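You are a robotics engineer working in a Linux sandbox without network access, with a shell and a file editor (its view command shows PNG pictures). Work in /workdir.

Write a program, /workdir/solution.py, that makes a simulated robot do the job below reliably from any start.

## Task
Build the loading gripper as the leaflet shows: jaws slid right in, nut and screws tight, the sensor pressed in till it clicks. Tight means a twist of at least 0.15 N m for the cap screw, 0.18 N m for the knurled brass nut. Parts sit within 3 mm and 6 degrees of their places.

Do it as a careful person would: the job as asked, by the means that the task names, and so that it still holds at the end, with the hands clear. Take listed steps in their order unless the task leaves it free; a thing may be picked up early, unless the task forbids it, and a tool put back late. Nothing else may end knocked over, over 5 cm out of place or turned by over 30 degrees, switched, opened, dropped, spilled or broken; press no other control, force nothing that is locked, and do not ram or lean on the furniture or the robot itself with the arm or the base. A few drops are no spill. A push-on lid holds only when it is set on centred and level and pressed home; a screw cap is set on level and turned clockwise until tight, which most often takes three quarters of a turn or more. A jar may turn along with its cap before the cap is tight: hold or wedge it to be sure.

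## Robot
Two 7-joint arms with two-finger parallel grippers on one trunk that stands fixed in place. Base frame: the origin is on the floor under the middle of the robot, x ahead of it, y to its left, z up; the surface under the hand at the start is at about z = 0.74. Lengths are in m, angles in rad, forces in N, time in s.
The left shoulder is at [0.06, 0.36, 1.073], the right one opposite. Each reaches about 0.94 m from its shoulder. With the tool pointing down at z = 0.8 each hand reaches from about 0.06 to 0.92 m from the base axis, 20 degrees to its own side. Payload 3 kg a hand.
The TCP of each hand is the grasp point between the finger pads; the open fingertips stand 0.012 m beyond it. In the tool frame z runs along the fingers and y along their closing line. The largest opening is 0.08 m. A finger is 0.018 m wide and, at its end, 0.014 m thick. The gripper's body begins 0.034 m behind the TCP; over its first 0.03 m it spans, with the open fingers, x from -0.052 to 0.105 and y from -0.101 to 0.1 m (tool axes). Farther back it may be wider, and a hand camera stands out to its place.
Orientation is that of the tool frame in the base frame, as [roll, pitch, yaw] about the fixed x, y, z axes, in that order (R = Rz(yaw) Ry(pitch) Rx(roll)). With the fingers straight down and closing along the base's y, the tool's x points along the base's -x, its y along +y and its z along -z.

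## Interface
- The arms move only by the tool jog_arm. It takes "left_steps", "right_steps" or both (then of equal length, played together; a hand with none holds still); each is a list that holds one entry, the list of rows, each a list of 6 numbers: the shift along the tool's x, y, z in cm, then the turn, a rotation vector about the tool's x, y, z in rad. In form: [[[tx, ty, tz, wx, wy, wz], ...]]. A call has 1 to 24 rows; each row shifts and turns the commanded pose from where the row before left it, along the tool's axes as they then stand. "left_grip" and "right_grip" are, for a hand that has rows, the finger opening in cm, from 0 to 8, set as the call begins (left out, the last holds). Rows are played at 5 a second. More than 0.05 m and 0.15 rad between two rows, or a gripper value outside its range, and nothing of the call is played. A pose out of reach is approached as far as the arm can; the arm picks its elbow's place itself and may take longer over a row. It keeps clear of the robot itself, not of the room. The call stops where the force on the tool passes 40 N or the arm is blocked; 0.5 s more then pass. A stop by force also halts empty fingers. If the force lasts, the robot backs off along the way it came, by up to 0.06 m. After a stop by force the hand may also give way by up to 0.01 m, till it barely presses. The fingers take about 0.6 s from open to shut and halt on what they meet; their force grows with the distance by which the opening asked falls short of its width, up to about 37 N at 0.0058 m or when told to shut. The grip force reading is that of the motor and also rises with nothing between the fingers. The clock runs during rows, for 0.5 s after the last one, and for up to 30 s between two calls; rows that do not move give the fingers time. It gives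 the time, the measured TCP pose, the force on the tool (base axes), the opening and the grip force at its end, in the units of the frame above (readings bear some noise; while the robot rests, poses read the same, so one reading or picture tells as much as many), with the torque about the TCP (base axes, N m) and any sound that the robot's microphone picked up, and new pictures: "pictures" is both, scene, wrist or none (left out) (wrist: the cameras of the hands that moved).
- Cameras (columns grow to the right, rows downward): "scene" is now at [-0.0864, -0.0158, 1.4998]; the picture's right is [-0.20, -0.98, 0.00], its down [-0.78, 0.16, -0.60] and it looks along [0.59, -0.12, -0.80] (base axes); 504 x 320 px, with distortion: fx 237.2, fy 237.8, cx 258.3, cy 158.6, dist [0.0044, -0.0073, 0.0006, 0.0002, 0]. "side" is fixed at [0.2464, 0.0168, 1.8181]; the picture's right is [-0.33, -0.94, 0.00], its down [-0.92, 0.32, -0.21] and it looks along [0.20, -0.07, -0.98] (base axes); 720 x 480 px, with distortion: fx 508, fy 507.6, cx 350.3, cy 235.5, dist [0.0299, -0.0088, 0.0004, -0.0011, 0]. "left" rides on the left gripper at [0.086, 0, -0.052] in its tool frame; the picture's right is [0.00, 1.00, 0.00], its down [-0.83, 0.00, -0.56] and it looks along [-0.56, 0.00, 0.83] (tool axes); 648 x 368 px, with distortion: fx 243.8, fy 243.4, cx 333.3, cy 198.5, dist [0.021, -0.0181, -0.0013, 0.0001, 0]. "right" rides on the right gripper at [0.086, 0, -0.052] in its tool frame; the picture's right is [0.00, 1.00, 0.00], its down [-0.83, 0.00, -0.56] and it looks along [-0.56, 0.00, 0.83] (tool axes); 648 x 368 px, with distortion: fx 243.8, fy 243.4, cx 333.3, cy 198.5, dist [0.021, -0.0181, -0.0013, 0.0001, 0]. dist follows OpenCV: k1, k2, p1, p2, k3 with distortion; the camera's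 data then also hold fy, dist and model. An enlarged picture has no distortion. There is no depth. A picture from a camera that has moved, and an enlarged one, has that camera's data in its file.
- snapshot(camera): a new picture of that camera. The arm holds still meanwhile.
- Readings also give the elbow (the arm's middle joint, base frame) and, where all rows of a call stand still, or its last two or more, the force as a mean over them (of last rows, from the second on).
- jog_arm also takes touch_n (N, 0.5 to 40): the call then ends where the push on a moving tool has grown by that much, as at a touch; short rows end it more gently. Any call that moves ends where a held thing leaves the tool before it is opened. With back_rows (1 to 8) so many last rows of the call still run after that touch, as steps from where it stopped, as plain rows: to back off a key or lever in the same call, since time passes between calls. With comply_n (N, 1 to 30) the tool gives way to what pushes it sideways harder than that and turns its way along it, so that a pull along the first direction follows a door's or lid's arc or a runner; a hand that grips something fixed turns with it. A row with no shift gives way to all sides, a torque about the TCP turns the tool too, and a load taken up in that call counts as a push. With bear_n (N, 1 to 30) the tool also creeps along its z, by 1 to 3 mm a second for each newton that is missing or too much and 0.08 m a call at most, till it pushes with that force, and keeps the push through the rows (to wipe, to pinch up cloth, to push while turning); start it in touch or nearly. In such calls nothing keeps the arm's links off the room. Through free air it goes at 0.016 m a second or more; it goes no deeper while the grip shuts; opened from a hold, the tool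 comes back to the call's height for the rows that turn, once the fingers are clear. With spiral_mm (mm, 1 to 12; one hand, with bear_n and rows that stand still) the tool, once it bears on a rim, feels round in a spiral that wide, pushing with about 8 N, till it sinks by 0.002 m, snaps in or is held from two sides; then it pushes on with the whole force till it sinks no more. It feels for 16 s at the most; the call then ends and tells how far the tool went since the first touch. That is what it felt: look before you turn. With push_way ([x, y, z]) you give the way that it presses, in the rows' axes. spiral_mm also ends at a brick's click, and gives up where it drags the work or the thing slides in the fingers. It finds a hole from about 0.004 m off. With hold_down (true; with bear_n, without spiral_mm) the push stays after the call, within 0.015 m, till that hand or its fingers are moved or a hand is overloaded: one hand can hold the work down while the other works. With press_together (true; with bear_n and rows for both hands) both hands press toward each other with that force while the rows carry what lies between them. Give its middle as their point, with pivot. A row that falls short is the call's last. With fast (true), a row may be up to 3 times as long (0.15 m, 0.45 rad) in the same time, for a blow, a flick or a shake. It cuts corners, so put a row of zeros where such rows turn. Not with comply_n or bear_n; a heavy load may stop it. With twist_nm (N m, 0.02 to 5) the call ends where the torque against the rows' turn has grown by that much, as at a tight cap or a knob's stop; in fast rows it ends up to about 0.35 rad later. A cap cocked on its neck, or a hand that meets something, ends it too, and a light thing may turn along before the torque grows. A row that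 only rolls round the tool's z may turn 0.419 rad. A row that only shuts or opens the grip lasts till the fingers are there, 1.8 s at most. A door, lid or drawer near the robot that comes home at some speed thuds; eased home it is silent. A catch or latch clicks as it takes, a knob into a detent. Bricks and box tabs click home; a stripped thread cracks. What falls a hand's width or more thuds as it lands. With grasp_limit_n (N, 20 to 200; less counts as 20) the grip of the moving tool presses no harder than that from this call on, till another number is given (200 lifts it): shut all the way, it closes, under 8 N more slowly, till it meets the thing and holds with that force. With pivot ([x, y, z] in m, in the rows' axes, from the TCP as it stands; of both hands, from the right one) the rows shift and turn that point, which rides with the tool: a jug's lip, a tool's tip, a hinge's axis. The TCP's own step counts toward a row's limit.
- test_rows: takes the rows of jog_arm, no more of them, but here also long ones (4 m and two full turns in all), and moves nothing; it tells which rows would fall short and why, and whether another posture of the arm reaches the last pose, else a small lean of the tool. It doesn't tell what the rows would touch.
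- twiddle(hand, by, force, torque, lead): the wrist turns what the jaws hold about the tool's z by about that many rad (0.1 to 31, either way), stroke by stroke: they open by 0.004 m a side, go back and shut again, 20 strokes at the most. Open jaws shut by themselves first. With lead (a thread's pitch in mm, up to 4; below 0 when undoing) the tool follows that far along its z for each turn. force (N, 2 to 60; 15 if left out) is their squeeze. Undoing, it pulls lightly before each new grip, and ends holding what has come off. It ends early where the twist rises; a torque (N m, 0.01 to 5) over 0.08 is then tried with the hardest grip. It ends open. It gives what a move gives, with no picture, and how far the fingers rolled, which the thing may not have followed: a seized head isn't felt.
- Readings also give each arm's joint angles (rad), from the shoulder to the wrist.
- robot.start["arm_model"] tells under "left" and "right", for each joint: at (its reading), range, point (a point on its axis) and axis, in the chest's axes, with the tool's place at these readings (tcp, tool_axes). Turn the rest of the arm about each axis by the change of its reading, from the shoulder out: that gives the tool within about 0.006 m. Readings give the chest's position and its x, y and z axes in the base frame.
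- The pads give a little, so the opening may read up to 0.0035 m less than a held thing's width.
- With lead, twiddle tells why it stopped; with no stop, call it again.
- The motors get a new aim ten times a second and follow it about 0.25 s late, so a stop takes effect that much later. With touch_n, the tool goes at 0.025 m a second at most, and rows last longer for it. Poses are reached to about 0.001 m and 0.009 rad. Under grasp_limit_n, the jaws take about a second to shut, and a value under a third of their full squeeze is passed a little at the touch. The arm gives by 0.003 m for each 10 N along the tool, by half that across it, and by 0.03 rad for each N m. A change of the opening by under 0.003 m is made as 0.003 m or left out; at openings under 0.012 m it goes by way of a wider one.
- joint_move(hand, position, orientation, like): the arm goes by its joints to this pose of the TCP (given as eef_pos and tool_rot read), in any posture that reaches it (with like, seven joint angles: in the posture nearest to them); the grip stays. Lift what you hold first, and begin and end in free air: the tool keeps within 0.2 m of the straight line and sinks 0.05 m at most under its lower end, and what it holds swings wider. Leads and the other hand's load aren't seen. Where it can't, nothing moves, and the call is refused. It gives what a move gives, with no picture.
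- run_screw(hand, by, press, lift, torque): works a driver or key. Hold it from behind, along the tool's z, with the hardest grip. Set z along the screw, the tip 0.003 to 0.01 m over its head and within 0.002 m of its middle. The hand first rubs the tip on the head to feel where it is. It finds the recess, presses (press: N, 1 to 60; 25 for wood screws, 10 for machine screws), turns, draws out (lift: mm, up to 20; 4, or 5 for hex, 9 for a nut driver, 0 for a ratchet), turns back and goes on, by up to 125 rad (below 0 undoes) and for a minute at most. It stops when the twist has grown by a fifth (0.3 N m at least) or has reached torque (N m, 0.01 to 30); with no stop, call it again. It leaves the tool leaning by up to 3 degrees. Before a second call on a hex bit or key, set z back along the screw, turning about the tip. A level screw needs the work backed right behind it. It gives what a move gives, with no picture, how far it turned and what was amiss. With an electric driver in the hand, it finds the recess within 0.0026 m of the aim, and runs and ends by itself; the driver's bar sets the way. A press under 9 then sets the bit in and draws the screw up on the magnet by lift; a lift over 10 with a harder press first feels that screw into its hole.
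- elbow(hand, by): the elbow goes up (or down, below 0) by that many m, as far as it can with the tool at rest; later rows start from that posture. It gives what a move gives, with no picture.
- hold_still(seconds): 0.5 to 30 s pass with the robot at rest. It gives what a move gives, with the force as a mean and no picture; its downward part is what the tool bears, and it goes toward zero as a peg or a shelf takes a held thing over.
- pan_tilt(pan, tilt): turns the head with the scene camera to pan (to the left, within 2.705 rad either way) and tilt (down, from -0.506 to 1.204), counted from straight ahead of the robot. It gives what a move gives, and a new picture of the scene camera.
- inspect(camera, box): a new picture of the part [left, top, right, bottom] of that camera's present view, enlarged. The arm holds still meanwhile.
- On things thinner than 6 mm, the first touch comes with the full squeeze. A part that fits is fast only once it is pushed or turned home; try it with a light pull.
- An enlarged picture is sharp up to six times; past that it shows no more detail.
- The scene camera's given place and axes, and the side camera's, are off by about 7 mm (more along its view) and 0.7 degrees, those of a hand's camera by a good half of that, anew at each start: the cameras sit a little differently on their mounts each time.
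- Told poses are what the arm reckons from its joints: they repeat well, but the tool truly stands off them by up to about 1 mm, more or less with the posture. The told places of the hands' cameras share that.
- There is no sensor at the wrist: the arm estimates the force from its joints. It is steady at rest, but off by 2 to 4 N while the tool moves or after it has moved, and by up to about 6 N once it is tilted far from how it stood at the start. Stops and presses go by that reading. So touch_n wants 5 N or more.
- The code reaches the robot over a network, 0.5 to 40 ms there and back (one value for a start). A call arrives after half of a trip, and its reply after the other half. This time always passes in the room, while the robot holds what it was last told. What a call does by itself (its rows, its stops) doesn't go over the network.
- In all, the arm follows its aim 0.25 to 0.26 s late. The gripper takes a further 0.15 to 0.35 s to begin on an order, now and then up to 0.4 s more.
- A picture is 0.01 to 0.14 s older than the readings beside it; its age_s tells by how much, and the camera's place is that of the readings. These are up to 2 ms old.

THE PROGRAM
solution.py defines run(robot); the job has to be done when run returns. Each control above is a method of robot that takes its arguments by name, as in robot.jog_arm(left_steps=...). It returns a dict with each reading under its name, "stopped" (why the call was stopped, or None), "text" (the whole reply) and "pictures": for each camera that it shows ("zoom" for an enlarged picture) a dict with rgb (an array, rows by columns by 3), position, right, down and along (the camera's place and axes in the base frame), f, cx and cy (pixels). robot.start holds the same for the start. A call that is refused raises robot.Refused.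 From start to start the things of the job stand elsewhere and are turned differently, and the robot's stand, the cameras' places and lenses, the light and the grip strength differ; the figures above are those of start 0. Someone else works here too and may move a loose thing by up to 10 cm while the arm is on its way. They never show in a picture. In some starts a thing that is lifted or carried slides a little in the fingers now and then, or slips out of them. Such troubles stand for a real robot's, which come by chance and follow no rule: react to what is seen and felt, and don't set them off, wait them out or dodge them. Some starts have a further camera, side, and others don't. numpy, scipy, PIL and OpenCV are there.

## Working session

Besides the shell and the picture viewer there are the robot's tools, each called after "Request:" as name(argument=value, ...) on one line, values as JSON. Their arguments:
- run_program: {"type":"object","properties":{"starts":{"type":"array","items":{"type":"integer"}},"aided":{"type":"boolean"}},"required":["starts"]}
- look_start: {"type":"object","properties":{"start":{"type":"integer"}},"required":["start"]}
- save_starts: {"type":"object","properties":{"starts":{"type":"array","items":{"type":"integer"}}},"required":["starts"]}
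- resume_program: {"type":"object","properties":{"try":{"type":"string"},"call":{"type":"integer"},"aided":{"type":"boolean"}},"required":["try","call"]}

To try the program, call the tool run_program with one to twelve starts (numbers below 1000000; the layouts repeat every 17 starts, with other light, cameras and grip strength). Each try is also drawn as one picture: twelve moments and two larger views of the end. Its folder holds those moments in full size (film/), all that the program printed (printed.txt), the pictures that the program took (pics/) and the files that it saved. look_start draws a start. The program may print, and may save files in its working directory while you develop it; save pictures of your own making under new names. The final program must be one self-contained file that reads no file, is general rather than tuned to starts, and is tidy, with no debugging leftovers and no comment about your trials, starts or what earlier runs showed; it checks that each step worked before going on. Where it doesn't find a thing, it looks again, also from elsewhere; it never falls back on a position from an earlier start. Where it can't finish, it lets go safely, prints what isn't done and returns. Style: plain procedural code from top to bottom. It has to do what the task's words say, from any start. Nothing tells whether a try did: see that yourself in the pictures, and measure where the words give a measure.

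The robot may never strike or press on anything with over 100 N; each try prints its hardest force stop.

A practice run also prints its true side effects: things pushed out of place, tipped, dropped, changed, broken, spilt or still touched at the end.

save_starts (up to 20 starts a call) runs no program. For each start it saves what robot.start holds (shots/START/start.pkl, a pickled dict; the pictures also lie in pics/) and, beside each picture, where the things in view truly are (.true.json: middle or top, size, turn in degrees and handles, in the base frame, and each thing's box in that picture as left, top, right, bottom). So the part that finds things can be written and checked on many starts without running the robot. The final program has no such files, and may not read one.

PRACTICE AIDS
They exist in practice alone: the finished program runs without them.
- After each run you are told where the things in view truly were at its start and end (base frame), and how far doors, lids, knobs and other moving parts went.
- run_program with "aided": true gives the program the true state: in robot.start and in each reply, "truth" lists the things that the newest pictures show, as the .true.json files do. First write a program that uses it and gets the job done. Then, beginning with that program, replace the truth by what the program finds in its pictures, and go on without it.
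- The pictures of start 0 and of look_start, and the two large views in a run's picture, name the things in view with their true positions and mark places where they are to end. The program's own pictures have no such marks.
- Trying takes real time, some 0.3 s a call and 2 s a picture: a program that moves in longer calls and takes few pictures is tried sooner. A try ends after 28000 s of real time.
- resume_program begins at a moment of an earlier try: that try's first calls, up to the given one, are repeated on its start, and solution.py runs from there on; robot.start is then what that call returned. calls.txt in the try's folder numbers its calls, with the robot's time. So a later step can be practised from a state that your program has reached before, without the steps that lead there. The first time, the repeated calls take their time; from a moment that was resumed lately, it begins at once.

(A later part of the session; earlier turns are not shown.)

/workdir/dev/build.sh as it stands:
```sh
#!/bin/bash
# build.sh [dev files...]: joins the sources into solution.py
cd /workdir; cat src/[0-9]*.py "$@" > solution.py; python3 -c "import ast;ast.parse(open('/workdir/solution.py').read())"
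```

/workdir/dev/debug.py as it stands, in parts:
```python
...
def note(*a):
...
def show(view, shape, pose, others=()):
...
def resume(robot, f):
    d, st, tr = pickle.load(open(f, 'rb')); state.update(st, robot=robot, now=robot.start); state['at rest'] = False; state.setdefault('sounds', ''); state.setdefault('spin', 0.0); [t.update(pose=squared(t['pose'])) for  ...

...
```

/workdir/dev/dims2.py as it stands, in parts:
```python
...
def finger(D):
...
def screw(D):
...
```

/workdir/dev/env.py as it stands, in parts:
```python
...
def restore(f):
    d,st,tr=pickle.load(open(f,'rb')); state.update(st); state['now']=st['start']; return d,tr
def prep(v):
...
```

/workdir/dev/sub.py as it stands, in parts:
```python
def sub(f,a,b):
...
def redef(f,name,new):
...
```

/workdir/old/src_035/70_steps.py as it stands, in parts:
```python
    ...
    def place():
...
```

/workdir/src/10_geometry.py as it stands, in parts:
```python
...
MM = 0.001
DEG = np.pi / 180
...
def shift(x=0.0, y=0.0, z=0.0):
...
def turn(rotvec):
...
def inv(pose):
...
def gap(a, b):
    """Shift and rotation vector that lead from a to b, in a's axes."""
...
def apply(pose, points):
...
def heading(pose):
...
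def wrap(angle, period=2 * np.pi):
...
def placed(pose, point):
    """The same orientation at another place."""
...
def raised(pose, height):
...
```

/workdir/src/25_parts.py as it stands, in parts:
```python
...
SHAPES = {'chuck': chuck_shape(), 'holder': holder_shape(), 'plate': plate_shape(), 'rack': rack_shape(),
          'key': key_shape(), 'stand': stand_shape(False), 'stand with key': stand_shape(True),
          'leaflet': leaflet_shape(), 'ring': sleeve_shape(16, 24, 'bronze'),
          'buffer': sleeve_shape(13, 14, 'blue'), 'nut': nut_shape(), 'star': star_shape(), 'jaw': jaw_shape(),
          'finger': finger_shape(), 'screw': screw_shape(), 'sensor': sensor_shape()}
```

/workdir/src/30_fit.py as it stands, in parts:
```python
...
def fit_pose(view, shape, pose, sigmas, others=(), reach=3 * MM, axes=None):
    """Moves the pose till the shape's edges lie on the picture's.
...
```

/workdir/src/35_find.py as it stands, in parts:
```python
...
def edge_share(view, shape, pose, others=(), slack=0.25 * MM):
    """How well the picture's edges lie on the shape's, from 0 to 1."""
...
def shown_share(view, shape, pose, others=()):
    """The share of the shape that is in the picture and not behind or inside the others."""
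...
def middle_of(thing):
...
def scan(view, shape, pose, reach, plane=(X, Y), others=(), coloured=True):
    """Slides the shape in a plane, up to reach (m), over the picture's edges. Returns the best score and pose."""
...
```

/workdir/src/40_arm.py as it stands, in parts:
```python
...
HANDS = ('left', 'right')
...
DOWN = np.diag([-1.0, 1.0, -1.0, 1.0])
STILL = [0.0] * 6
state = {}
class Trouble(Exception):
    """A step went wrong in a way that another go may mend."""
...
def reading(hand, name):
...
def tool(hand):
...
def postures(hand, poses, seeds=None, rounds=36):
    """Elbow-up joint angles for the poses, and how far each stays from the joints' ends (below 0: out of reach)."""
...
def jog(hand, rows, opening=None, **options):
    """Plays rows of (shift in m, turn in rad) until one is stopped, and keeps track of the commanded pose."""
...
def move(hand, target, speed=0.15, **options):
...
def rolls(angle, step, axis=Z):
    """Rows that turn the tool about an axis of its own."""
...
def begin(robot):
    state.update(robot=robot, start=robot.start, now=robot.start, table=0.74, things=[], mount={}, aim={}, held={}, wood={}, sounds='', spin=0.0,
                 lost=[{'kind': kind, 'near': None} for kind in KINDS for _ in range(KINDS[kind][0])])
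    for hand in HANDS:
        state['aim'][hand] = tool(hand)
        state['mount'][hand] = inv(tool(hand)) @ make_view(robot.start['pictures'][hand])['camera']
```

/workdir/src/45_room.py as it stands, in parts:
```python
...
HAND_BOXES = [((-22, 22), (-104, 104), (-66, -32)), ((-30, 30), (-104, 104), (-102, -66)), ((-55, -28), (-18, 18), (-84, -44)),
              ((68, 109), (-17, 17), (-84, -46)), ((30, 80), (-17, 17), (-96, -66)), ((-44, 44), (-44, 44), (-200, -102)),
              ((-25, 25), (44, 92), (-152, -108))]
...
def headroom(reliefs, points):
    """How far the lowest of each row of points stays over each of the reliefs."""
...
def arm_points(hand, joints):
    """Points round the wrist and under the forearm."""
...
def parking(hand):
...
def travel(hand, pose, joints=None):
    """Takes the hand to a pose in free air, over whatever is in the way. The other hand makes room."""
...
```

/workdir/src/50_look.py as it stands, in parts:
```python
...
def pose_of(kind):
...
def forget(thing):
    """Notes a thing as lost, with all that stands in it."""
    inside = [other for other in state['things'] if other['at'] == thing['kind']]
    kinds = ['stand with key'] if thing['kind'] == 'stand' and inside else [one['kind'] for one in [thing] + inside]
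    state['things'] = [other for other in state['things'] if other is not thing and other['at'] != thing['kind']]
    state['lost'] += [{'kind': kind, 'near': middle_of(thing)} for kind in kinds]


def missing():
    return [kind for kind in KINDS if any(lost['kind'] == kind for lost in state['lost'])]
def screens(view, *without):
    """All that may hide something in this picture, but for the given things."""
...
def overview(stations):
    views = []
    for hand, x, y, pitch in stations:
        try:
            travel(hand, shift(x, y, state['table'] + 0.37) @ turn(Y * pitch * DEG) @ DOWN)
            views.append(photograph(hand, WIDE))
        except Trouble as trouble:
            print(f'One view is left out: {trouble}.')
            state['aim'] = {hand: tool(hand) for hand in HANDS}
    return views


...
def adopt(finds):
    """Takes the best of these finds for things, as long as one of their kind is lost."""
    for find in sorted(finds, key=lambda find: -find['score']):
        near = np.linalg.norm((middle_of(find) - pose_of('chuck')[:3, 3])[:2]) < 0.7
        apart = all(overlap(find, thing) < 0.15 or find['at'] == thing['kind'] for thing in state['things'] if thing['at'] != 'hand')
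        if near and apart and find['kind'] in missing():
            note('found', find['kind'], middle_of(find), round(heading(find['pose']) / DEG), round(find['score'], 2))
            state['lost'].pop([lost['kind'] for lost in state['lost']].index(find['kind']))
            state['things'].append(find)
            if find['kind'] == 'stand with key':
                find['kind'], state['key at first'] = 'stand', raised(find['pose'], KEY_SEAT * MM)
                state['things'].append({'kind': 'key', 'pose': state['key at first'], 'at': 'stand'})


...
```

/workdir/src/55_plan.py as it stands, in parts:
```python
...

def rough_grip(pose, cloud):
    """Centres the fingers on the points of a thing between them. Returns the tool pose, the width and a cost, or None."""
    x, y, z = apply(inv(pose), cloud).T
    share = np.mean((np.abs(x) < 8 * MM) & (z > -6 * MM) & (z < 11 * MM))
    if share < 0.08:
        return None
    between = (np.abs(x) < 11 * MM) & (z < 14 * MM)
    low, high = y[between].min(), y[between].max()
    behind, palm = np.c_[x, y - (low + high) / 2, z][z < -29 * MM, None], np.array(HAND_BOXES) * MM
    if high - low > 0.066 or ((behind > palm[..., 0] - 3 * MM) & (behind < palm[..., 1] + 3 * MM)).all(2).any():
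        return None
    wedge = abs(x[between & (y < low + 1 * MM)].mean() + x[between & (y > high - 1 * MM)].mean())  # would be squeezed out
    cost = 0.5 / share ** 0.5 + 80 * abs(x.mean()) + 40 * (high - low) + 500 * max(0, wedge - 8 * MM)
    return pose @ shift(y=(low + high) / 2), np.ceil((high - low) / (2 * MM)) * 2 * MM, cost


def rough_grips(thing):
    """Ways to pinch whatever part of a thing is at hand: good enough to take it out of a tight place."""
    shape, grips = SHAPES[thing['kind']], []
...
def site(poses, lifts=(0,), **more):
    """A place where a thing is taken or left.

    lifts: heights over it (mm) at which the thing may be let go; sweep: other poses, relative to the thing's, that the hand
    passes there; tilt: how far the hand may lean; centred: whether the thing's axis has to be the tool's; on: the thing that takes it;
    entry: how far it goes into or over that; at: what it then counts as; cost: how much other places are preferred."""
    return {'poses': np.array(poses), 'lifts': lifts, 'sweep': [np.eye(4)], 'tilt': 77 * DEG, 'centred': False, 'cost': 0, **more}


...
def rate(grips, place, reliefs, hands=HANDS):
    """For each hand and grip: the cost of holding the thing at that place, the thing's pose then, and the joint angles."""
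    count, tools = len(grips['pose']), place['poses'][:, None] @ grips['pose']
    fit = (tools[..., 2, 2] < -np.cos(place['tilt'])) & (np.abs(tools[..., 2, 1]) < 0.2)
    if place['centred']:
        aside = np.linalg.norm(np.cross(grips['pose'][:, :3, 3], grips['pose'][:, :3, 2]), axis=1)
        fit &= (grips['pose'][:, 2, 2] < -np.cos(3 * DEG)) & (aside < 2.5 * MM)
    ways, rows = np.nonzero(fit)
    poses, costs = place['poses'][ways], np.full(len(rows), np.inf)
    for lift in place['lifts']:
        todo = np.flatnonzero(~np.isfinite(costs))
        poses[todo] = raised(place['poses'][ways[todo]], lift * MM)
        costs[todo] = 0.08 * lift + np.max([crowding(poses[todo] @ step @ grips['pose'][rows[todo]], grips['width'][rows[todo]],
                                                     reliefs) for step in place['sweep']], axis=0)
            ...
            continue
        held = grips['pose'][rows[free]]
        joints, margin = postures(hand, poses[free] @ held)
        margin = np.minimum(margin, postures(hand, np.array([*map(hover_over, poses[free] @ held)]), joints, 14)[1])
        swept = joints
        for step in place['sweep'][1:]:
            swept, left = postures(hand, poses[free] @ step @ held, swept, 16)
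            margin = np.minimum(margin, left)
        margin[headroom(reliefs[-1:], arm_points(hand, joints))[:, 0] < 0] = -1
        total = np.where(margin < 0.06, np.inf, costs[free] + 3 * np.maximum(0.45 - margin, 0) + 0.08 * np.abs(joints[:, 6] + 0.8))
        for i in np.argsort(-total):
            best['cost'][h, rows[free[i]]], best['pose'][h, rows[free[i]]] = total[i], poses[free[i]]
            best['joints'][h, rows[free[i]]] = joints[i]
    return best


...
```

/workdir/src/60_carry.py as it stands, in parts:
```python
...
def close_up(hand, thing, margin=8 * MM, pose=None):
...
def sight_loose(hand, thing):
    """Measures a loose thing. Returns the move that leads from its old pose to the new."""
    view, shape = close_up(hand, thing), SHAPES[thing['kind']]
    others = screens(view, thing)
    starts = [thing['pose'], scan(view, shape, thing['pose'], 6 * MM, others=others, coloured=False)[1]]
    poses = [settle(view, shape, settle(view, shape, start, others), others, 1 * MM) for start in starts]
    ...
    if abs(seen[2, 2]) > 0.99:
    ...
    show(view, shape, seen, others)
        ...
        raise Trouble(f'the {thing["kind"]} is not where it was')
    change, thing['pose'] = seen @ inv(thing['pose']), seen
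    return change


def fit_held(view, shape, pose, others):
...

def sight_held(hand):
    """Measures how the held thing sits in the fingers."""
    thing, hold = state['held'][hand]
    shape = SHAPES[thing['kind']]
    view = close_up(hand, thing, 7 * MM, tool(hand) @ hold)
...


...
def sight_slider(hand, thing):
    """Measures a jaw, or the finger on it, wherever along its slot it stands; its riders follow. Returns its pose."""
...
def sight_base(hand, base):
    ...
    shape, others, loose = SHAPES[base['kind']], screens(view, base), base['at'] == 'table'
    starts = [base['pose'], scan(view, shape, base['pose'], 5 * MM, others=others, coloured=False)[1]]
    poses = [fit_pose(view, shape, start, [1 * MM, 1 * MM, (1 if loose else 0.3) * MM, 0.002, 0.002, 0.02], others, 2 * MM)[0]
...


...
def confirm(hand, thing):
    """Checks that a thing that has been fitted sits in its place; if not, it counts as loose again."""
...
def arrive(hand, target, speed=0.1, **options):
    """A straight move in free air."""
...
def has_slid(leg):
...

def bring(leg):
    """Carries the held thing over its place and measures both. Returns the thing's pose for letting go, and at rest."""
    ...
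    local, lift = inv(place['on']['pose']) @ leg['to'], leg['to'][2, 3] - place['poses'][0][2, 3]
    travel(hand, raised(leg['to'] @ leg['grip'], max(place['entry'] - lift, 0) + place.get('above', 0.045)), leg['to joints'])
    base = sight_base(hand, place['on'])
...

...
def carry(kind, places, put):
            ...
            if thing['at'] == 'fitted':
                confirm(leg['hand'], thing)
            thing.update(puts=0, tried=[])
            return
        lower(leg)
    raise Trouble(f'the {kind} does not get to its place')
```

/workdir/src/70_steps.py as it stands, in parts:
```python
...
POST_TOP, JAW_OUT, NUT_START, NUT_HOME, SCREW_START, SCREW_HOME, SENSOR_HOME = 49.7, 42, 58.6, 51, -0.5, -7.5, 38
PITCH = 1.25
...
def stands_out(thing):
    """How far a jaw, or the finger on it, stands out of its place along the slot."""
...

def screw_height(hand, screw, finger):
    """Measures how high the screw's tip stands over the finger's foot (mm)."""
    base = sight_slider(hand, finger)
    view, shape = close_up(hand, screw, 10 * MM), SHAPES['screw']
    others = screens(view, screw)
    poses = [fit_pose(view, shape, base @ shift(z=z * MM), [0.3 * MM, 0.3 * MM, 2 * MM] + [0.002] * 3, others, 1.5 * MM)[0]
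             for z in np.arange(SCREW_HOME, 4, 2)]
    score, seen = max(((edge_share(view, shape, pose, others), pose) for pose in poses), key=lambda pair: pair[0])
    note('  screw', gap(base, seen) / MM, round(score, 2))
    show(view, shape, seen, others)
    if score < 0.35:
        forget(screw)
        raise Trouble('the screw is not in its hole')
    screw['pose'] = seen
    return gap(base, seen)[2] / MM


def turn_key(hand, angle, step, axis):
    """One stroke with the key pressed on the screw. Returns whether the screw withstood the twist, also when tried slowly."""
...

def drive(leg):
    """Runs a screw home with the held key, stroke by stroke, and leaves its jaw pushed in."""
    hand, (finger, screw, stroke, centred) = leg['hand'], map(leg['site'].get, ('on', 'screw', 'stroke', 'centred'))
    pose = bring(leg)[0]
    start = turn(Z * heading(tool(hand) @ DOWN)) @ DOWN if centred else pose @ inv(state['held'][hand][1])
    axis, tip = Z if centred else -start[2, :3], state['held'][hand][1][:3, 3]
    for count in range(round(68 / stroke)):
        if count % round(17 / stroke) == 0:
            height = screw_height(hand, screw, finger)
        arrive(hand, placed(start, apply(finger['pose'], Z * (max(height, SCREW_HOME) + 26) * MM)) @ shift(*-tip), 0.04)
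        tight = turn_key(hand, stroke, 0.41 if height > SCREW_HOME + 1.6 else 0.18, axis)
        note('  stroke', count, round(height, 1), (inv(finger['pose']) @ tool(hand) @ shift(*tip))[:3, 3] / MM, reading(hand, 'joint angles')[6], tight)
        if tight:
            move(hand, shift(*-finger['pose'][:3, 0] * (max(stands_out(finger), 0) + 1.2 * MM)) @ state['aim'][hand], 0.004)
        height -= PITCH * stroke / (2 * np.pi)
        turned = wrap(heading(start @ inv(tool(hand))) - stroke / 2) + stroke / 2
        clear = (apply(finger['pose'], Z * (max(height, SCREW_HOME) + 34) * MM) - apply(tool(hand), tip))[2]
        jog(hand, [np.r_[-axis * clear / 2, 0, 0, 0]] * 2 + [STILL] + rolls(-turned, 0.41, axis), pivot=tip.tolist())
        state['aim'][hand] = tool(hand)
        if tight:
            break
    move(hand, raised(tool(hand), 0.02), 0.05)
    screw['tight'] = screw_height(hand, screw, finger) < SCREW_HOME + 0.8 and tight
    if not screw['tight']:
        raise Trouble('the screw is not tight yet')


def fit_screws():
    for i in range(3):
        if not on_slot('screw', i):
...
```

```bash
cd /workdir && python3 - <<'EOF'
exec(open('dev/sub.py').read())
sub('55','''    fit = (tools[..., 2, 2] < -np.cos(place['tilt'])) & (np.abs(tools[..., 2, 1]) < 0.2)
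''','''    fit = (tools[..., 2, 2] < -np.cos(place['tilt'])) & (np.abs(tools[..., 2, 1]) < 0.2)
    fit &= tools[..., 2, 0] > -np.sin((48 if place.get('at') not in ('stand', 'screw') else 27) * DEG)  # else the camera looks past the place
''')
sub('55','''        margin[headroom(reliefs[-1:], arm_points(hand, joints))[:, 0] < 0] = -1
''','''        margin[headroom(reliefs[-1:], arm_points(hand, joints))[:, 0] < 0] = -1
        margin[np.linalg.norm((poses[free] - parking(HANDS[1 - h]))[:, :2, 3], axis=1) < 0.26] = -1
''')
redef('55','rough_grip','''def rough_grip(pose, cloud):
    """Centres the fingers on the points of a thing between them. Returns the tool pose, the width and a cost, or None."""
    x, y, z = apply(inv(pose), cloud).T
    share = np.mean((np.abs(x) < 8 * MM) & (z > -6 * MM) & (z < 11 * MM))
    if share < 0.035:
        return None
    between = (np.abs(x) < 11 * MM) & (z < 14 * MM)
    low, high = y[between].min(), y[between].max()
    behind, palm = np.c_[x, y - (low + high) / 2, z][z < -29 * MM, None], np.array(HAND_BOXES) * MM
    if high - low > 0.066 or ((behind > palm[..., 0] - 3 * MM) & (behind < palm[..., 1] + 3 * MM)).all(2).any():
        return None
    touched = between & (y < low + 1 * MM), between & (y > high - 1 * MM)
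    wedge = abs(sum(x[side].mean() for side in touched))  # it would be squeezed out
    shallow = max(z[side].min() for side in touched)  # a finger would ride over it
    askew = high - low - np.ptp(y[between][np.argsort(np.abs(x[between] - x[between].mean()))[:between.sum() // 3]])  # it would spin
    cost = 0.5 / share ** 0.5 + 60 * abs(x.mean()) + 40 * (high - low) + 150 * askew + 500 * (max(0, wedge - 8 * MM) + max(0, shallow - 6 * MM))
    return pose @ shift(y=(low + high) / 2), np.ceil((high - low) / (2 * MM)) * 2 * MM, cost
''')
sub('50','''            travel(hand, shift(x, y, state['table'] + 0.37) @ turn(Y * pitch * DEG) @ DOWN)
''','''            poses = np.array([shift(x - back, y, state['table'] + 0.37) @ turn(Y * (pitch * DEG - 2.4 * back)) @ DOWN
                              for back in np.arange(0, 0.17, 0.04)])
            travel(hand, poses[np.argmax(postures(hand, poses)[1] > 0.05)])
''')
sub('50','''    state['lost'] += [{'kind': kind, 'near': middle_of(thing)} for kind in kinds]
''','''    state['lost'] += [{'kind': kind, 'near': middle_of(thing)} for kind in kinds]
    if 'score' in thing:
        state['doubted'].append(middle_of(thing))
''')
sub('50','''    for find in sorted(finds, key=lambda find: -find['score']):
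        near = np.linalg.norm((middle_of(find) - pose_of('chuck')[:3, 3])[:2]) < 0.7
''','''    for find in finds:  # a closer look has not borne out earlier finds at these places
        find['score'] -= 0.1 * sum(np.linalg.norm(middle_of(find) - place) < 0.04 for place in state['doubted'])
    for find in sorted(finds, key=lambda find: -find['score']):
        near = np.linalg.norm((middle_of(find) - pose_of('chuck')[:3, 3])[:2]) < 0.62
''')
sub('50','''        if near and apart and find['kind'] in missing():''','''        if near and apart and find['score'] > 0.45 and find['kind'] in missing():''')
sub('40','''sounds='', spin=0.0,''','''sounds='', spin=0.0, doubted=[],''')
sub('60','''    change, thing['pose'] = seen @ inv(thing['pose']), seen
''','''    change, thing['pose'] = seen @ inv(thing['pose']), seen
    if score > 0.6:
        thing.pop('score', None)
''')
sub('60','''    starts = [base['pose'], scan(view, shape, base['pose'], 5 * MM''','''    if shown_share(view, shape, base['pose'], others) < 0.15:
        return base['pose']
    starts = [base['pose'], scan(view, shape, base['pose'], 5 * MM''')
redef('70','screw_height','''def screw_height(hand, screw, finger):
    """Measures how high the screw's tip stands over the finger's foot (mm)."""
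    sight_slider(hand, finger)
    view, shape = close_up(hand, screw, 10 * MM), SHAPES['screw']
    others = screens(view, screw)
    poses = [fit_pose(view, shape, finger['pose'] @ shift(z=z * MM), [0.5 * MM, 0.5 * MM, 2 * MM] + [0.002] * 3, others, 1.5 * MM)[0]
             for z in np.arange(SCREW_HOME, 4, 2)]
    score, seen = max(((edge_share(view, shape, pose, others), pose) for pose in poses), key=lambda pair: pair[0])
    note('  screw', gap(finger['pose'], seen) / MM, round(score, 2))
    show(view, shape, seen, others)
    if score < 0.35:
        if shown_share(view, shape, screw['pose'], others) > 0.4:
            forget(screw)
        raise Trouble('the screw is not to be seen in its hole')
    screw['pose'] = seen
    return gap(finger['pose'], seen)[2] / MM
''')
redef('70','drive','''def drive(leg):
    """Runs a screw home with the held key, stroke by stroke, and leaves its jaw pushed in."""
    hand, (finger, screw, stroke) = leg['hand'], map(leg['site'].get, ('on', 'screw', 'stroke'))
    start = bring(leg)[0] @ inv(state['held'][hand][1])
    for count in range(round(68 / stroke)):
        if count % round(17 / stroke) == 0:
            height = screw_height(hand, screw, finger)
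        hold = state['held'][hand][1]
        axis, tip = Z if hold[2, 2] < -np.cos(2 * DEG) else -hold[:3, 2], hold[:3, 3]
        start = turn(np.cross(start[:3, :3] @ axis, -Z)) @ start
        arrive(hand, placed(start, apply(finger['pose'], Z * (max(height, SCREW_HOME) + 26) * MM)) @ shift(*-tip), 0.04)
        tight = turn_key(hand, stroke, 0.41 if height > SCREW_HOME + 1.6 else 0.18, axis)
        note('  stroke', count, round(height, 1), (inv(finger['pose']) @ tool(hand) @ shift(*tip))[:3, 3] / MM, reading(hand, 'joint angles')[6], tight)
        if tight:
            move(hand, shift(*-finger['pose'][:3, 0] * (max(stands_out(finger), 0) + 1.2 * MM)) @ state['aim'][hand], 0.004)
        height -= PITCH * stroke / (2 * np.pi)
        turned = wrap(heading(start @ inv(tool(hand))) - stroke / 2) + stroke / 2
        clear = (apply(finger['pose'], Z * (max(height, SCREW_HOME) + 34) * MM) - apply(tool(hand), tip))[2]
        jog(hand, [np.r_[-axis * clear / 2, 0, 0, 0]] * 2 + [STILL] + rolls(-turned, 0.41, axis), pivot=tip.tolist())
        state['aim'][hand] = tool(hand)
        if tight:
            break
        check_hold(leg)
    move(hand, raised(tool(hand), 0.02), 0.05)
    screw['tight'] = screw_height(hand, screw, finger) < SCREW_HOME + 1 and tight
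    move(hand, raised(tool(hand), 0.03))
    if not screw['tight']:
        raise Trouble('the screw is not tight yet')
''')
sub('60','''    sight_held(hand)
    if has_slid(leg):
        raise Trouble('it has slid in the fingers')
    return base''','''    check_hold(leg)
    return base''')
sub('60','''def bring(leg):''','''def check_hold(leg):
    sight_held(leg['hand'])
    if has_slid(leg):
        raise Trouble(f'the {state["held"][leg["hand"]][0]["kind"]} has slid in the fingers')


def bring(leg):''')
sub('60','''                confirm(leg['hand'], thing)
''','''                confirm(leg['hand'], thing)
            elif thing['at'] == 'stand':
                sight_loose(leg['hand'], thing)
''')
EOF
sed -i "s/state.setdefault('spin', 0.0);/state.setdefault('spin', 0.0); state.setdefault('doubted', []);/" dev/debug.py; sed -i "s/state\['now'\]=st\['start'\];/state['now']=st['start']; state.setdefault('doubted',[]);/" dev/env.py
timeout 580 python3 dev/t12.py key screw
```

```text
key (0, 1, -0.061) [0.449 0.2  ]
plan key left to stand 9.93 [0.449 0.2   0.747] tilts [12, 75] grip [ 0.    -5.313 96.824]
plan key right to screw 0.3 [ 0.632 -0.251  0.799] tilts [0, 0] grip [ 0.   0.  98.4]
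      ok 3 4.1887902047863905
screw (1, 0, -0.166) [0.449 0.2  ]
plan screw left to fitted 2.73 [0.449 0.2   0.746] tilts [21, 60] grip [ 7.794  0.    25.5  ]
      ok 3 
screw [0. 0. 1.] [0.449 0.2  ]
clearing screw right 1.43 3.25 [0.449 0.2   0.753] 0.008 30 12074
      lay tilt 50 drop 2 angles [19. 80.] 29 s
plan screw right to fitted 3.16 [0.479 0.18  0.746] tilts [21, 60] grip [ 7.794  0.    25.5  ]
      ok 2 
```

```bash
cd /workdir && python3 - <<'EOF'
exec(open('dev/sub.py').read())
sub('55','''    fit &= tools[..., 2, 0] > -np.sin((48 if place.get('at') not in ('stand', 'screw') else 27) * DEG)  # else the camera looks past the place
''','''    if 'entry' in place:  # the camera has to see where the thing is to go
        under = -Z * (place['entry'] + place['above']) - grips['pose'][:, :3, 3]
        fit &= np.sum(under * grips['pose'][:, :3, 0], axis=1) < state['mount']['left'][0, 3]
''')
sub('55','''entry: how far it goes into or over that; at: what it then counts as; cost: how much other places are preferred."""''','''entry: how far it goes into or over that; above: from how much higher the two are measured; at: what it then counts as;
    cost: how much other places are preferred."""''')
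sub('55',"""'centred': False, 'cost': 0, **more}""","""'centred': False, 'above': 0.045, 'cost': 0, **more}""")
sub('60',"""place.get('above', 0.045)""","""place['above']""")
EOF
timeout 280 python3 dev/t12.py key; dev/build.sh dev/debug.py
```

```text
key (0, 1, -0.061) [0.449 0.2  ]
plan key left to stand 9.93 [0.449 0.2   0.747] tilts [12, 75] grip [ 0.    -5.313 96.824]
plan key right to screw 0.3 [ 0.632 -0.251  0.799] tilts [0, 0] grip [ 0.   0.  98.4]
      ok 3 4.1887902047863905
```

Request:
run_program(starts=[8,9,10,11,12,13])

```text
start 8: the program ran to its end; ended at 1662 s after 1058 calls; force stops 0; side effects: none; picture: runs/040_start8/film.png
truly, at the start (base frame, m): base jaw middle [0.626, 0.256, 0.757], turned -42.0 degrees; gripper finger middle [0.538, 0.435, 0.765], turned -135.0 degrees; base jaw middle [0.718, 0.33, 0.757], turned 149.0 degrees; gripper finger middle [0.606, 0.077, 0.765], turned -167.0 degrees; base jaw middle [0.811, 0.437, 0.757], turned 122.0 degrees; gripper finger middle [0.603, 0.335, 0.765], turned 97.0 degrees; bronze ring middle [0.722, 0.265, 0.752], turned -158.0 degrees; blue buffer middle [0.722, 0.497, 0.747], turned -33.0 degrees; pusher star middle [0.67, -0.044, 0.747], turned -90.0 degrees; cap screw middle [0.632, -0.169, 0.745], turned 103.0 degrees; cap screw middle [0.543, -0.118, 0.763], turned -88.0 degrees; cap screw middle [0.756, -0.174, 0.745], turned -175.0 degrees; knurled brass nut middle [0.645, -0.371, 0.746], turned -25.0 degrees; green sensor middle [0.694, -0.165, 0.749], turned 69.0 degrees; cross-handled hex key middle [0.836, -0.196, 0.798], turned -81.0 degrees; screw rack middle [0.544, -0.143, 0.754], turned -88.0 degrees
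truly, at the end (base frame, m): base jaw middle [0.731, 0.044, 0.813], turned -61.0 degrees; gripper finger middle [0.666, 0.079, 0.848], turned 176.0 degrees; base jaw middle [0.668, 0.08, 0.813], turned 179.0 degrees; gripper finger middle [0.731, 0.042, 0.848], turned -61.0 degrees; base jaw middle [0.731, 0.116, 0.813], turned 59.0 degrees; gripper finger middle [0.732, 0.118, 0.848], turned 59.0 degrees; bronze ring middle [0.71, 0.08, 0.808], turned -79.0 degrees; blue buffer middle [0.71, 0.08, 0.827], turned -74.0 degrees; pusher star middle [0.705, 0.071, 0.84], turned 149.0 degrees; cap screw middle [0.662, 0.08, 0.828], turned 83.0 degrees; cap screw middle [0.734, 0.122, 0.828], turned 142.0 degrees; cap screw middle [0.733, 0.039, 0.828], turned -154.0 degrees; knurled brass nut middle [0.71, 0.08, 0.853], turned 11.0 degrees; green sensor middle [0.659, 0.168, 0.801], turned 72.0 degrees; plated sleeve middle [0.575, -0.61, 0.769], turned -16.0 degrees; plated sleeve middle [0.575, -0.68, 0.769], turned -53.0 degrees
Trouble: the ring is not where it was.
Trouble: the key has slid in the fingers.
Trouble: the key has slid in the fingers.
Trouble: the key has slid in the fingers.
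Trouble: the key has slid in the fingers.
The loading gripper is built.

start 9: the program ran to its end; ended at 1374 s after 899 calls; force stops 0; side effects: none; picture: runs/040_start9/film.png
truly, at the start (base frame, m): base jaw middle [0.502, -0.045, 0.757], turned -41.0 degrees; gripper finger middle [0.643, 0.128, 0.765], turned 154.0 degrees; base jaw middle [0.714, 0.06, 0.757], turned -142.0 degrees; gripper finger middle [0.557, 0.144, 0.765], turned -158.0 degrees; base jaw middle [0.54, 0.26, 0.757], turned -98.0 degrees; gripper finger middle [0.681, 0.201, 0.765], turned 0.0 degrees; bronze ring middle [0.398, 0.026, 0.752], turned -139.0 degrees; blue buffer middle [0.416, -0.047, 0.747], turned 64.0 degrees; pusher star middle [0.663, -0.224, 0.747], turned -155.0 degrees; cap screw middle [0.459, -0.165, 0.745], turned -169.0 degrees; cap screw middle [0.485, -0.24, 0.745], turned 177.0 degrees; cap screw middle [0.393, -0.235, 0.745], turned 141.0 degrees; knurled brass nut middle [0.497, -0.514, 0.746], turned -154.0 degrees; green sensor middle [0.517, -0.445, 0.749], turned 159.0 degrees; cross-handled hex key middle [0.629, -0.372, 0.798], turned -83.0 degrees; screw rack middle [0.56, -0.34, 0.754], turned -90.0 degrees
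truly, at the end (base frame, m): base jaw middle [0.631, -0.106, 0.813], turned -61.0 degrees; gripper finger middle [0.632, -0.032, 0.848], turned 59.0 degrees; base jaw middle [0.568, -0.07, 0.813], turned 179.0 degrees; gripper finger middle [0.566, -0.07, 0.848], turned 179.0 degrees; base jaw middle [0.631, -0.034, 0.813], turned 59.0 degrees; gripper finger middle [0.631, -0.107, 0.848], turned -60.0 degrees; bronze ring middle [0.61, -0.07, 0.808], turned -105.0 degrees; blue buffer middle [0.61, -0.07, 0.827], turned 48.0 degrees; pusher star middle [0.605, -0.078, 0.84], turned 148.0 degrees; cap screw middle [0.634, -0.029, 0.828], turned -33.0 degrees; cap screw middle [0.633, -0.111, 0.828], turned -155.0 degrees; cap screw middle [0.562, -0.07, 0.828], turned 54.0 degrees; knurled brass nut middle [0.61, -0.07, 0.853], turned -82.0 degrees; green sensor middle [0.559, 0.018, 0.801], turned 93.0 degrees; cross-handled hex key middle [0.629, -0.371, 0.798], turned -83.0 degrees; screw rack middle [0.56, -0.34, 0.754], turned -90.0 degrees
The loading gripper is built.

start 10: the program ran to its end; ended at 1274 s after 847 calls; force stops 0; side effects: none; picture: runs/040_start10/film.png
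truly, at the start (base frame, m): base jaw middle [0.579, 0.121, 0.757], turned 106.0 degrees; gripper finger middle [0.472, 0.133, 0.765], turned -101.0 degrees; base jaw middle [0.545, 0.241, 0.757], turned 180.0 degrees; gripper finger middle [0.447, 0.35, 0.765], turned 141.0 degrees; base jaw middle [0.413, 0.229, 0.757], turned -14.0 degrees; gripper finger middle [0.655, 0.385, 0.765], turned 123.0 degrees; bronze ring middle [0.302, 0.058, 0.752], turned 31.0 degrees; blue buffer middle [0.326, 0.147, 0.747], turned 20.0 degrees; pusher star middle [0.338, -0.073, 0.747], turned -35.0 degrees; cap screw middle [0.342, 0.001, 0.745], turned 157.0 degrees; cap screw middle [0.474, -0.158, 0.763], turned -79.0 degrees; cap screw middle [0.365, -0.268, 0.746], turned 178.0 degrees; knurled brass nut middle [0.364, -0.178, 0.746], turned -123.0 degrees; green sensor middle [0.451, -0.321, 0.749], turned 161.0 degrees; cross-handled hex key middle [0.638, -0.225, 0.798], turned -80.0 degrees; screw rack middle [0.479, -0.182, 0.754], turned -79.0 degrees
truly, at the end (base frame, m): base jaw middle [0.531, -0.056, 0.813], turned -61.0 degrees; gripper finger middle [0.466, -0.02, 0.848], turned 178.0 degrees; base jaw middle [0.531, 0.017, 0.813], turned 59.0 degrees; gripper finger middle [0.532, -0.058, 0.848], turned -60.0 degrees; base jaw middle [0.468, -0.02, 0.813], turned 179.0 degrees; gripper finger middle [0.532, 0.019, 0.848], turned 58.0 degrees; bronze ring middle [0.51, -0.02, 0.808], turned 3.0 degrees; blue buffer middle [0.51, -0.02, 0.827], turned -10.0 degrees; pusher star middle [0.505, -0.012, 0.84], turned 29.0 degrees; cap screw middle [0.534, -0.061, 0.828], turned -144.0 degrees; cap screw middle [0.534, 0.022, 0.828], turned 126.0 degrees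; cap screw middle [0.462, -0.02, 0.828], turned 49.0 degrees; knurled brass nut middle [0.51, -0.02, 0.853], turned -92.0 degrees; green sensor middle [0.459, 0.068, 0.801], turned 93.0 degrees; plated sleeve middle [0.375, -0.71, 0.769], turned -16.0 degrees; plated sleeve middle [0.447, -0.71, 0.769], turned 95.0 degrees
Trouble: the jaw sticks in its slot.
The loading gripper is built.

start 11: the program ran to its end; ended at 157 s after 101 calls; force stops 0; side effects: none; picture: runs/040_start11/film.png
truly, at the start (base frame, m): base jaw middle [0.394, 0.006, 0.757], turned -101.0 degrees; gripper finger middle [0.55, 0.095, 0.765], turned 25.0 degrees; base jaw middle [0.409, 0.292, 0.757], turned -89.0 degrees; gripper finger middle [0.347, 0.267, 0.765], turned -56.0 degrees; base jaw middle [0.405, 0.207, 0.757], turned -85.0 degrees; gripper finger middle [0.541, 0.299, 0.765], turned 31.0 degrees; bronze ring middle [0.43, 0.388, 0.752], turned -77.0 degrees; blue buffer middle [0.471, 0.217, 0.747], turned 9.0 degrees; pusher star middle [0.331, 0.136, 0.747], turned 88.0 degrees; cap screw middle [0.55, -0.207, 0.745], turned 154.0 degrees; cap screw middle [0.311, -0.215, 0.745], turned 40.0 degrees; cap screw middle [0.402, -0.254, 0.745], turned 179.0 degrees; knurled brass nut middle [0.358, -0.355, 0.746], turned 75.0 degrees; green sensor middle [0.458, -0.419, 0.749], turned -147.0 degrees; cross-handled hex key middle [0.594, -0.295, 0.798], turned -55.0 degrees; key stand middle [0.594, -0.295, 0.76], turned -55.0 degrees
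truly, at the end (base frame, m): base jaw middle [0.394, 0.006, 0.757], turned -101.0 degrees; gripper finger middle [0.55, 0.095, 0.765], turned 25.0 degrees; base jaw middle [0.409, 0.292, 0.757], turned -89.0 degrees; gripper finger middle [0.347, 0.267, 0.765], turned -56.0 degrees; base jaw middle [0.405, 0.207, 0.757], turned -85.0 degrees; gripper finger middle [0.541, 0.299, 0.765], turned 31.0 degrees; bronze ring middle [0.43, 0.388, 0.752], turned -77.0 degrees; blue buffer middle [0.471, 0.217, 0.747], turned 9.0 degrees; pusher star middle [0.331, 0.136, 0.747], turned 88.0 degrees; cap screw middle [0.55, -0.207, 0.745], turned 154.0 degrees; cap screw middle [0.311, -0.215, 0.745], turned 40.0 degrees; cap screw middle [0.402, -0.254, 0.745], turned 179.0 degrees; knurled brass nut middle [0.358, -0.355, 0.746], turned 75.0 degrees; green sensor middle [0.458, -0.419, 0.749], turned -147.0 degrees; cross-handled hex key middle [0.594, -0.295, 0.798], turned -55.0 degrees; screw rack middle [0.46, -0.29, 0.754], turned -90.0 degrees
Trouble: the left hand sees too little of the body.
Trouble: the right hand sees too little of the body.
Stopped at finding the parts: 2 goes have failed. Not done: finding the parts, the ring, the jaws, the buffer, the star, the nut, the fingers, the screws, the sensor, checking the jaws, putting the key back.

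start 12: the program ran to its end; ended at 1269 s after 836 calls; force stops 0; side effects: none; picture: runs/040_start12/film.png
truly, at the start (base frame, m): base jaw middle [0.519, 0.221, 0.757], turned -50.0 degrees; gripper finger middle [0.59, 0.311, 0.765], turned -111.0 degrees; base jaw middle [0.719, 0.268, 0.757], turned 60.0 degrees; gripper finger middle [0.421, 0.179, 0.765], turned -96.0 degrees; base jaw middle [0.664, 0.211, 0.757], turned 179.0 degrees; gripper finger middle [0.683, 0.13, 0.765], turned 75.0 degrees; bronze ring middle [0.429, 0.257, 0.752], turned -57.0 degrees; blue buffer middle [0.408, 0.073, 0.747], turned 129.0 degrees; pusher star middle [0.592, 0.128, 0.747], turned -104.0 degrees; cap screw middle [0.606, -0.174, 0.746], turned -157.0 degrees; cap screw middle [0.408, -0.097, 0.745], turned 154.0 degrees; cap screw middle [0.496, -0.204, 0.745], turned -101.0 degrees; knurled brass nut middle [0.44, -0.189, 0.746], turned 155.0 degrees; green sensor middle [0.682, -0.357, 0.749], turned -57.0 degrees; cross-handled hex key middle [0.677, -0.276, 0.798], turned -91.0 degrees; key stand middle [0.677, -0.276, 0.76], turned -91.0 degrees
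truly, at the end (base frame, m): base jaw middle [0.568, -0.02, 0.813], turned 179.0 degrees; gripper finger middle [0.566, -0.02, 0.848], turned 179.0 degrees; base jaw middle [0.631, -0.056, 0.813], turned -61.0 degrees; gripper finger middle [0.631, -0.058, 0.848], turned -61.0 degrees; base jaw middle [0.631, 0.016, 0.813], turned 59.0 degrees; gripper finger middle [0.633, 0.018, 0.848], turned 60.0 degrees; bronze ring middle [0.61, -0.02, 0.808], turned 75.0 degrees; blue buffer middle [0.61, -0.02, 0.827], turned 143.0 degrees; pusher star middle [0.62, -0.02, 0.84], turned -91.0 degrees; cap screw middle [0.633, -0.061, 0.828], turned -165.0 degrees; cap screw middle [0.634, 0.021, 0.828], turned -9.0 degrees; cap screw middle [0.562, -0.02, 0.828], turned 75.0 degrees; knurled brass nut middle [0.61, -0.02, 0.853], turned 149.0 degrees; green sensor middle [0.559, 0.068, 0.801], turned 109.0 degrees; plated sleeve middle [0.475, -0.71, 0.769], turned -16.0 degrees; screw rack middle [0.56, -0.29, 0.754], turned -90.0 degrees
Trouble: the jaw sticks in its slot.
Trouble: the screw has slid in the fingers.
The loading gripper is built.

start 13: the program ran to its end; ended at 1435 s after 918 calls; force stops 0; side effects: none; picture: runs/040_start13/film.png
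truly, at the start (base frame, m): base jaw middle [0.545, 0.159, 0.757], turned 64.0 degrees; gripper finger middle [0.513, -0.091, 0.765], turned -157.0 degrees; base jaw middle [0.49, 0.188, 0.757], turned 93.0 degrees; gripper finger middle [0.765, 0.38, 0.765], turned -27.0 degrees; base jaw middle [0.444, 0.401, 0.757], turned -90.0 degrees; gripper finger middle [0.675, 0.287, 0.765], turned -157.0 degrees; bronze ring middle [0.361, 0.117, 0.752], turned -122.0 degrees; blue buffer middle [0.458, 0.049, 0.747], turned 100.0 degrees; pusher star middle [0.372, -0.095, 0.747], turned 147.0 degrees; cap screw middle [0.591, -0.093, 0.745], turned -169.0 degrees; cap screw middle [0.655, -0.195, 0.745], turned -133.0 degrees; cap screw middle [0.425, -0.243, 0.745], turned 151.0 degrees; knurled brass nut middle [0.416, -0.194, 0.746], turned 44.0 degrees; green sensor middle [0.499, -0.398, 0.749], turned 74.0 degrees; cross-handled hex key middle [0.67, -0.096, 0.798], turned -54.0 degrees; key stand middle [0.67, -0.096, 0.76], turned -54.0 degrees
truly, at the end (base frame, m): base jaw middle [0.518, 0.03, 0.813], turned 179.0 degrees; gripper finger middle [0.582, -0.008, 0.848], turned -61.0 degrees; base jaw middle [0.581, 0.067, 0.813], turned 59.0 degrees; gripper finger middle [0.516, 0.031, 0.848], turned 180.0 degrees; base jaw middle [0.581, -0.006, 0.813], turned -61.0 degrees; gripper finger middle [0.582, 0.069, 0.848], turned 59.0 degrees; bronze ring middle [0.56, 0.03, 0.808], turned -151.0 degrees; blue buffer middle [0.56, 0.03, 0.827], turned -29.0 degrees; pusher star middle [0.554, 0.021, 0.84], turned 149.0 degrees; cap screw middle [0.584, -0.011, 0.828], turned 170.0 degrees; cap screw middle [0.512, 0.03, 0.828], turned 72.0 degrees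; cap screw middle [0.584, 0.072, 0.828], turned 50.0 degrees; knurled brass nut middle [0.56, 0.03, 0.853], turned 93.0 degrees; green sensor middle [0.509, 0.118, 0.801], turned 146.0 degrees; plated sleeve middle [0.425, -0.66, 0.769], turned -16.0 degrees; plated sleeve middle [0.497, -0.66, 0.769], turned 95.0 degrees
The loading gripper is built.
```

```bash
cd /workdir; ls src dev; wc -l src/*; cat runs/040_start11/log.txt | head -60; ls runs/040_start11 runs/040_start11/pics
```

```text
dev:
ba.py
build.sh
debug.py
dimfit.py
dims.py
dims2.py
dims3.py
drag.py
e1.py
e2.py
e3.py
e4.py
e40.py
e41.py
e5.py
e6.py
e7.py
e8.py
env.py
lg.sh
lib0.py
meas.py
mont.py
sub.py
t1.py
t10.py
t11.py
t12.py
t13.py
t14.py
t15.py
t2.py
t3.py
t4.py
t5.py
t6.py
t7.py
t7b.py
t8.py
t9.py
t_body.py

src:
10_geometry.py
20_shapes.py
25_parts.py
30_fit.py
35_find.py
40_arm.py
45_room.py
50_look.py
55_plan.py
60_carry.py
70_steps.py
    87 src/10_geometry.py
    92 src/20_shapes.py
   184 src/25_parts.py
   122 src/30_fit.py
   290 src/35_find.py
   187 src/40_arm.py
   121 src/45_room.py
   172 src/50_look.py
   283 src/55_plan.py
   417 src/60_carry.py
   339 src/70_steps.py
  2294 total
[42 c32] calibrate right [  1.364  -0.942 -26.852   4.411  -5.629  -5.611  -0.897  -8.159  19.137   1.219  -1.351   1.043] [ 0.114  0.324 31.635  2.259  0.735  5.839] 3
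[66 c48] TROUBLE the left hand sees too little of the body
[152 c99] TROUBLE the right hand sees too little of the body
runs/040_start11:
calls.txt
film
film.png
log.txt
pics
printed.txt
solution.py

runs/040_start11/pics:
000_left.json
000_left.png
000_right.json
000_right.png
000_scene.json
000_scene.png
000_side.json
000_side.png
005_zoom.json
005_zoom.png
008_zoom.json
008_zoom.png
013_zoom.json
013_zoom.png
016_zoom.json
016_zoom.png
020_zoom.json
020_zoom.png
024_zoom.json
024_zoom.png
028_zoom.json
028_zoom.png
031_zoom.json
031_zoom.png
035_zoom.json
035_zoom.png
038_zoom.json
038_zoom.png
043_zoom.json
043_zoom.png
047_zoom.json
047_zoom.png
050_zoom.json
050_zoom.png
054_zoom.json
054_zoom.png
057_zoom.json
057_zoom.png
061_zoom.json
061_zoom.png
064_zoom.json
064_zoom.png
069_zoom.json
069_zoom.png
073_zoom.json
073_zoom.png
076_zoom.json
076_zoom.png
081_zoom.json
081_zoom.png
085_zoom.json
085_zoom.png
088_zoom.json
088_zoom.png
093_zoom.json
093_zoom.png
097_zoom.json
097_zoom.png
100_zoom.json
100_zoom.png
104_zoom.json
104_zoom.png
107_zoom.json
107_zoom.png
111_zoom.json
111_zoom.png
114_zoom.json
114_zoom.png
118_zoom.json
118_zoom.png
```

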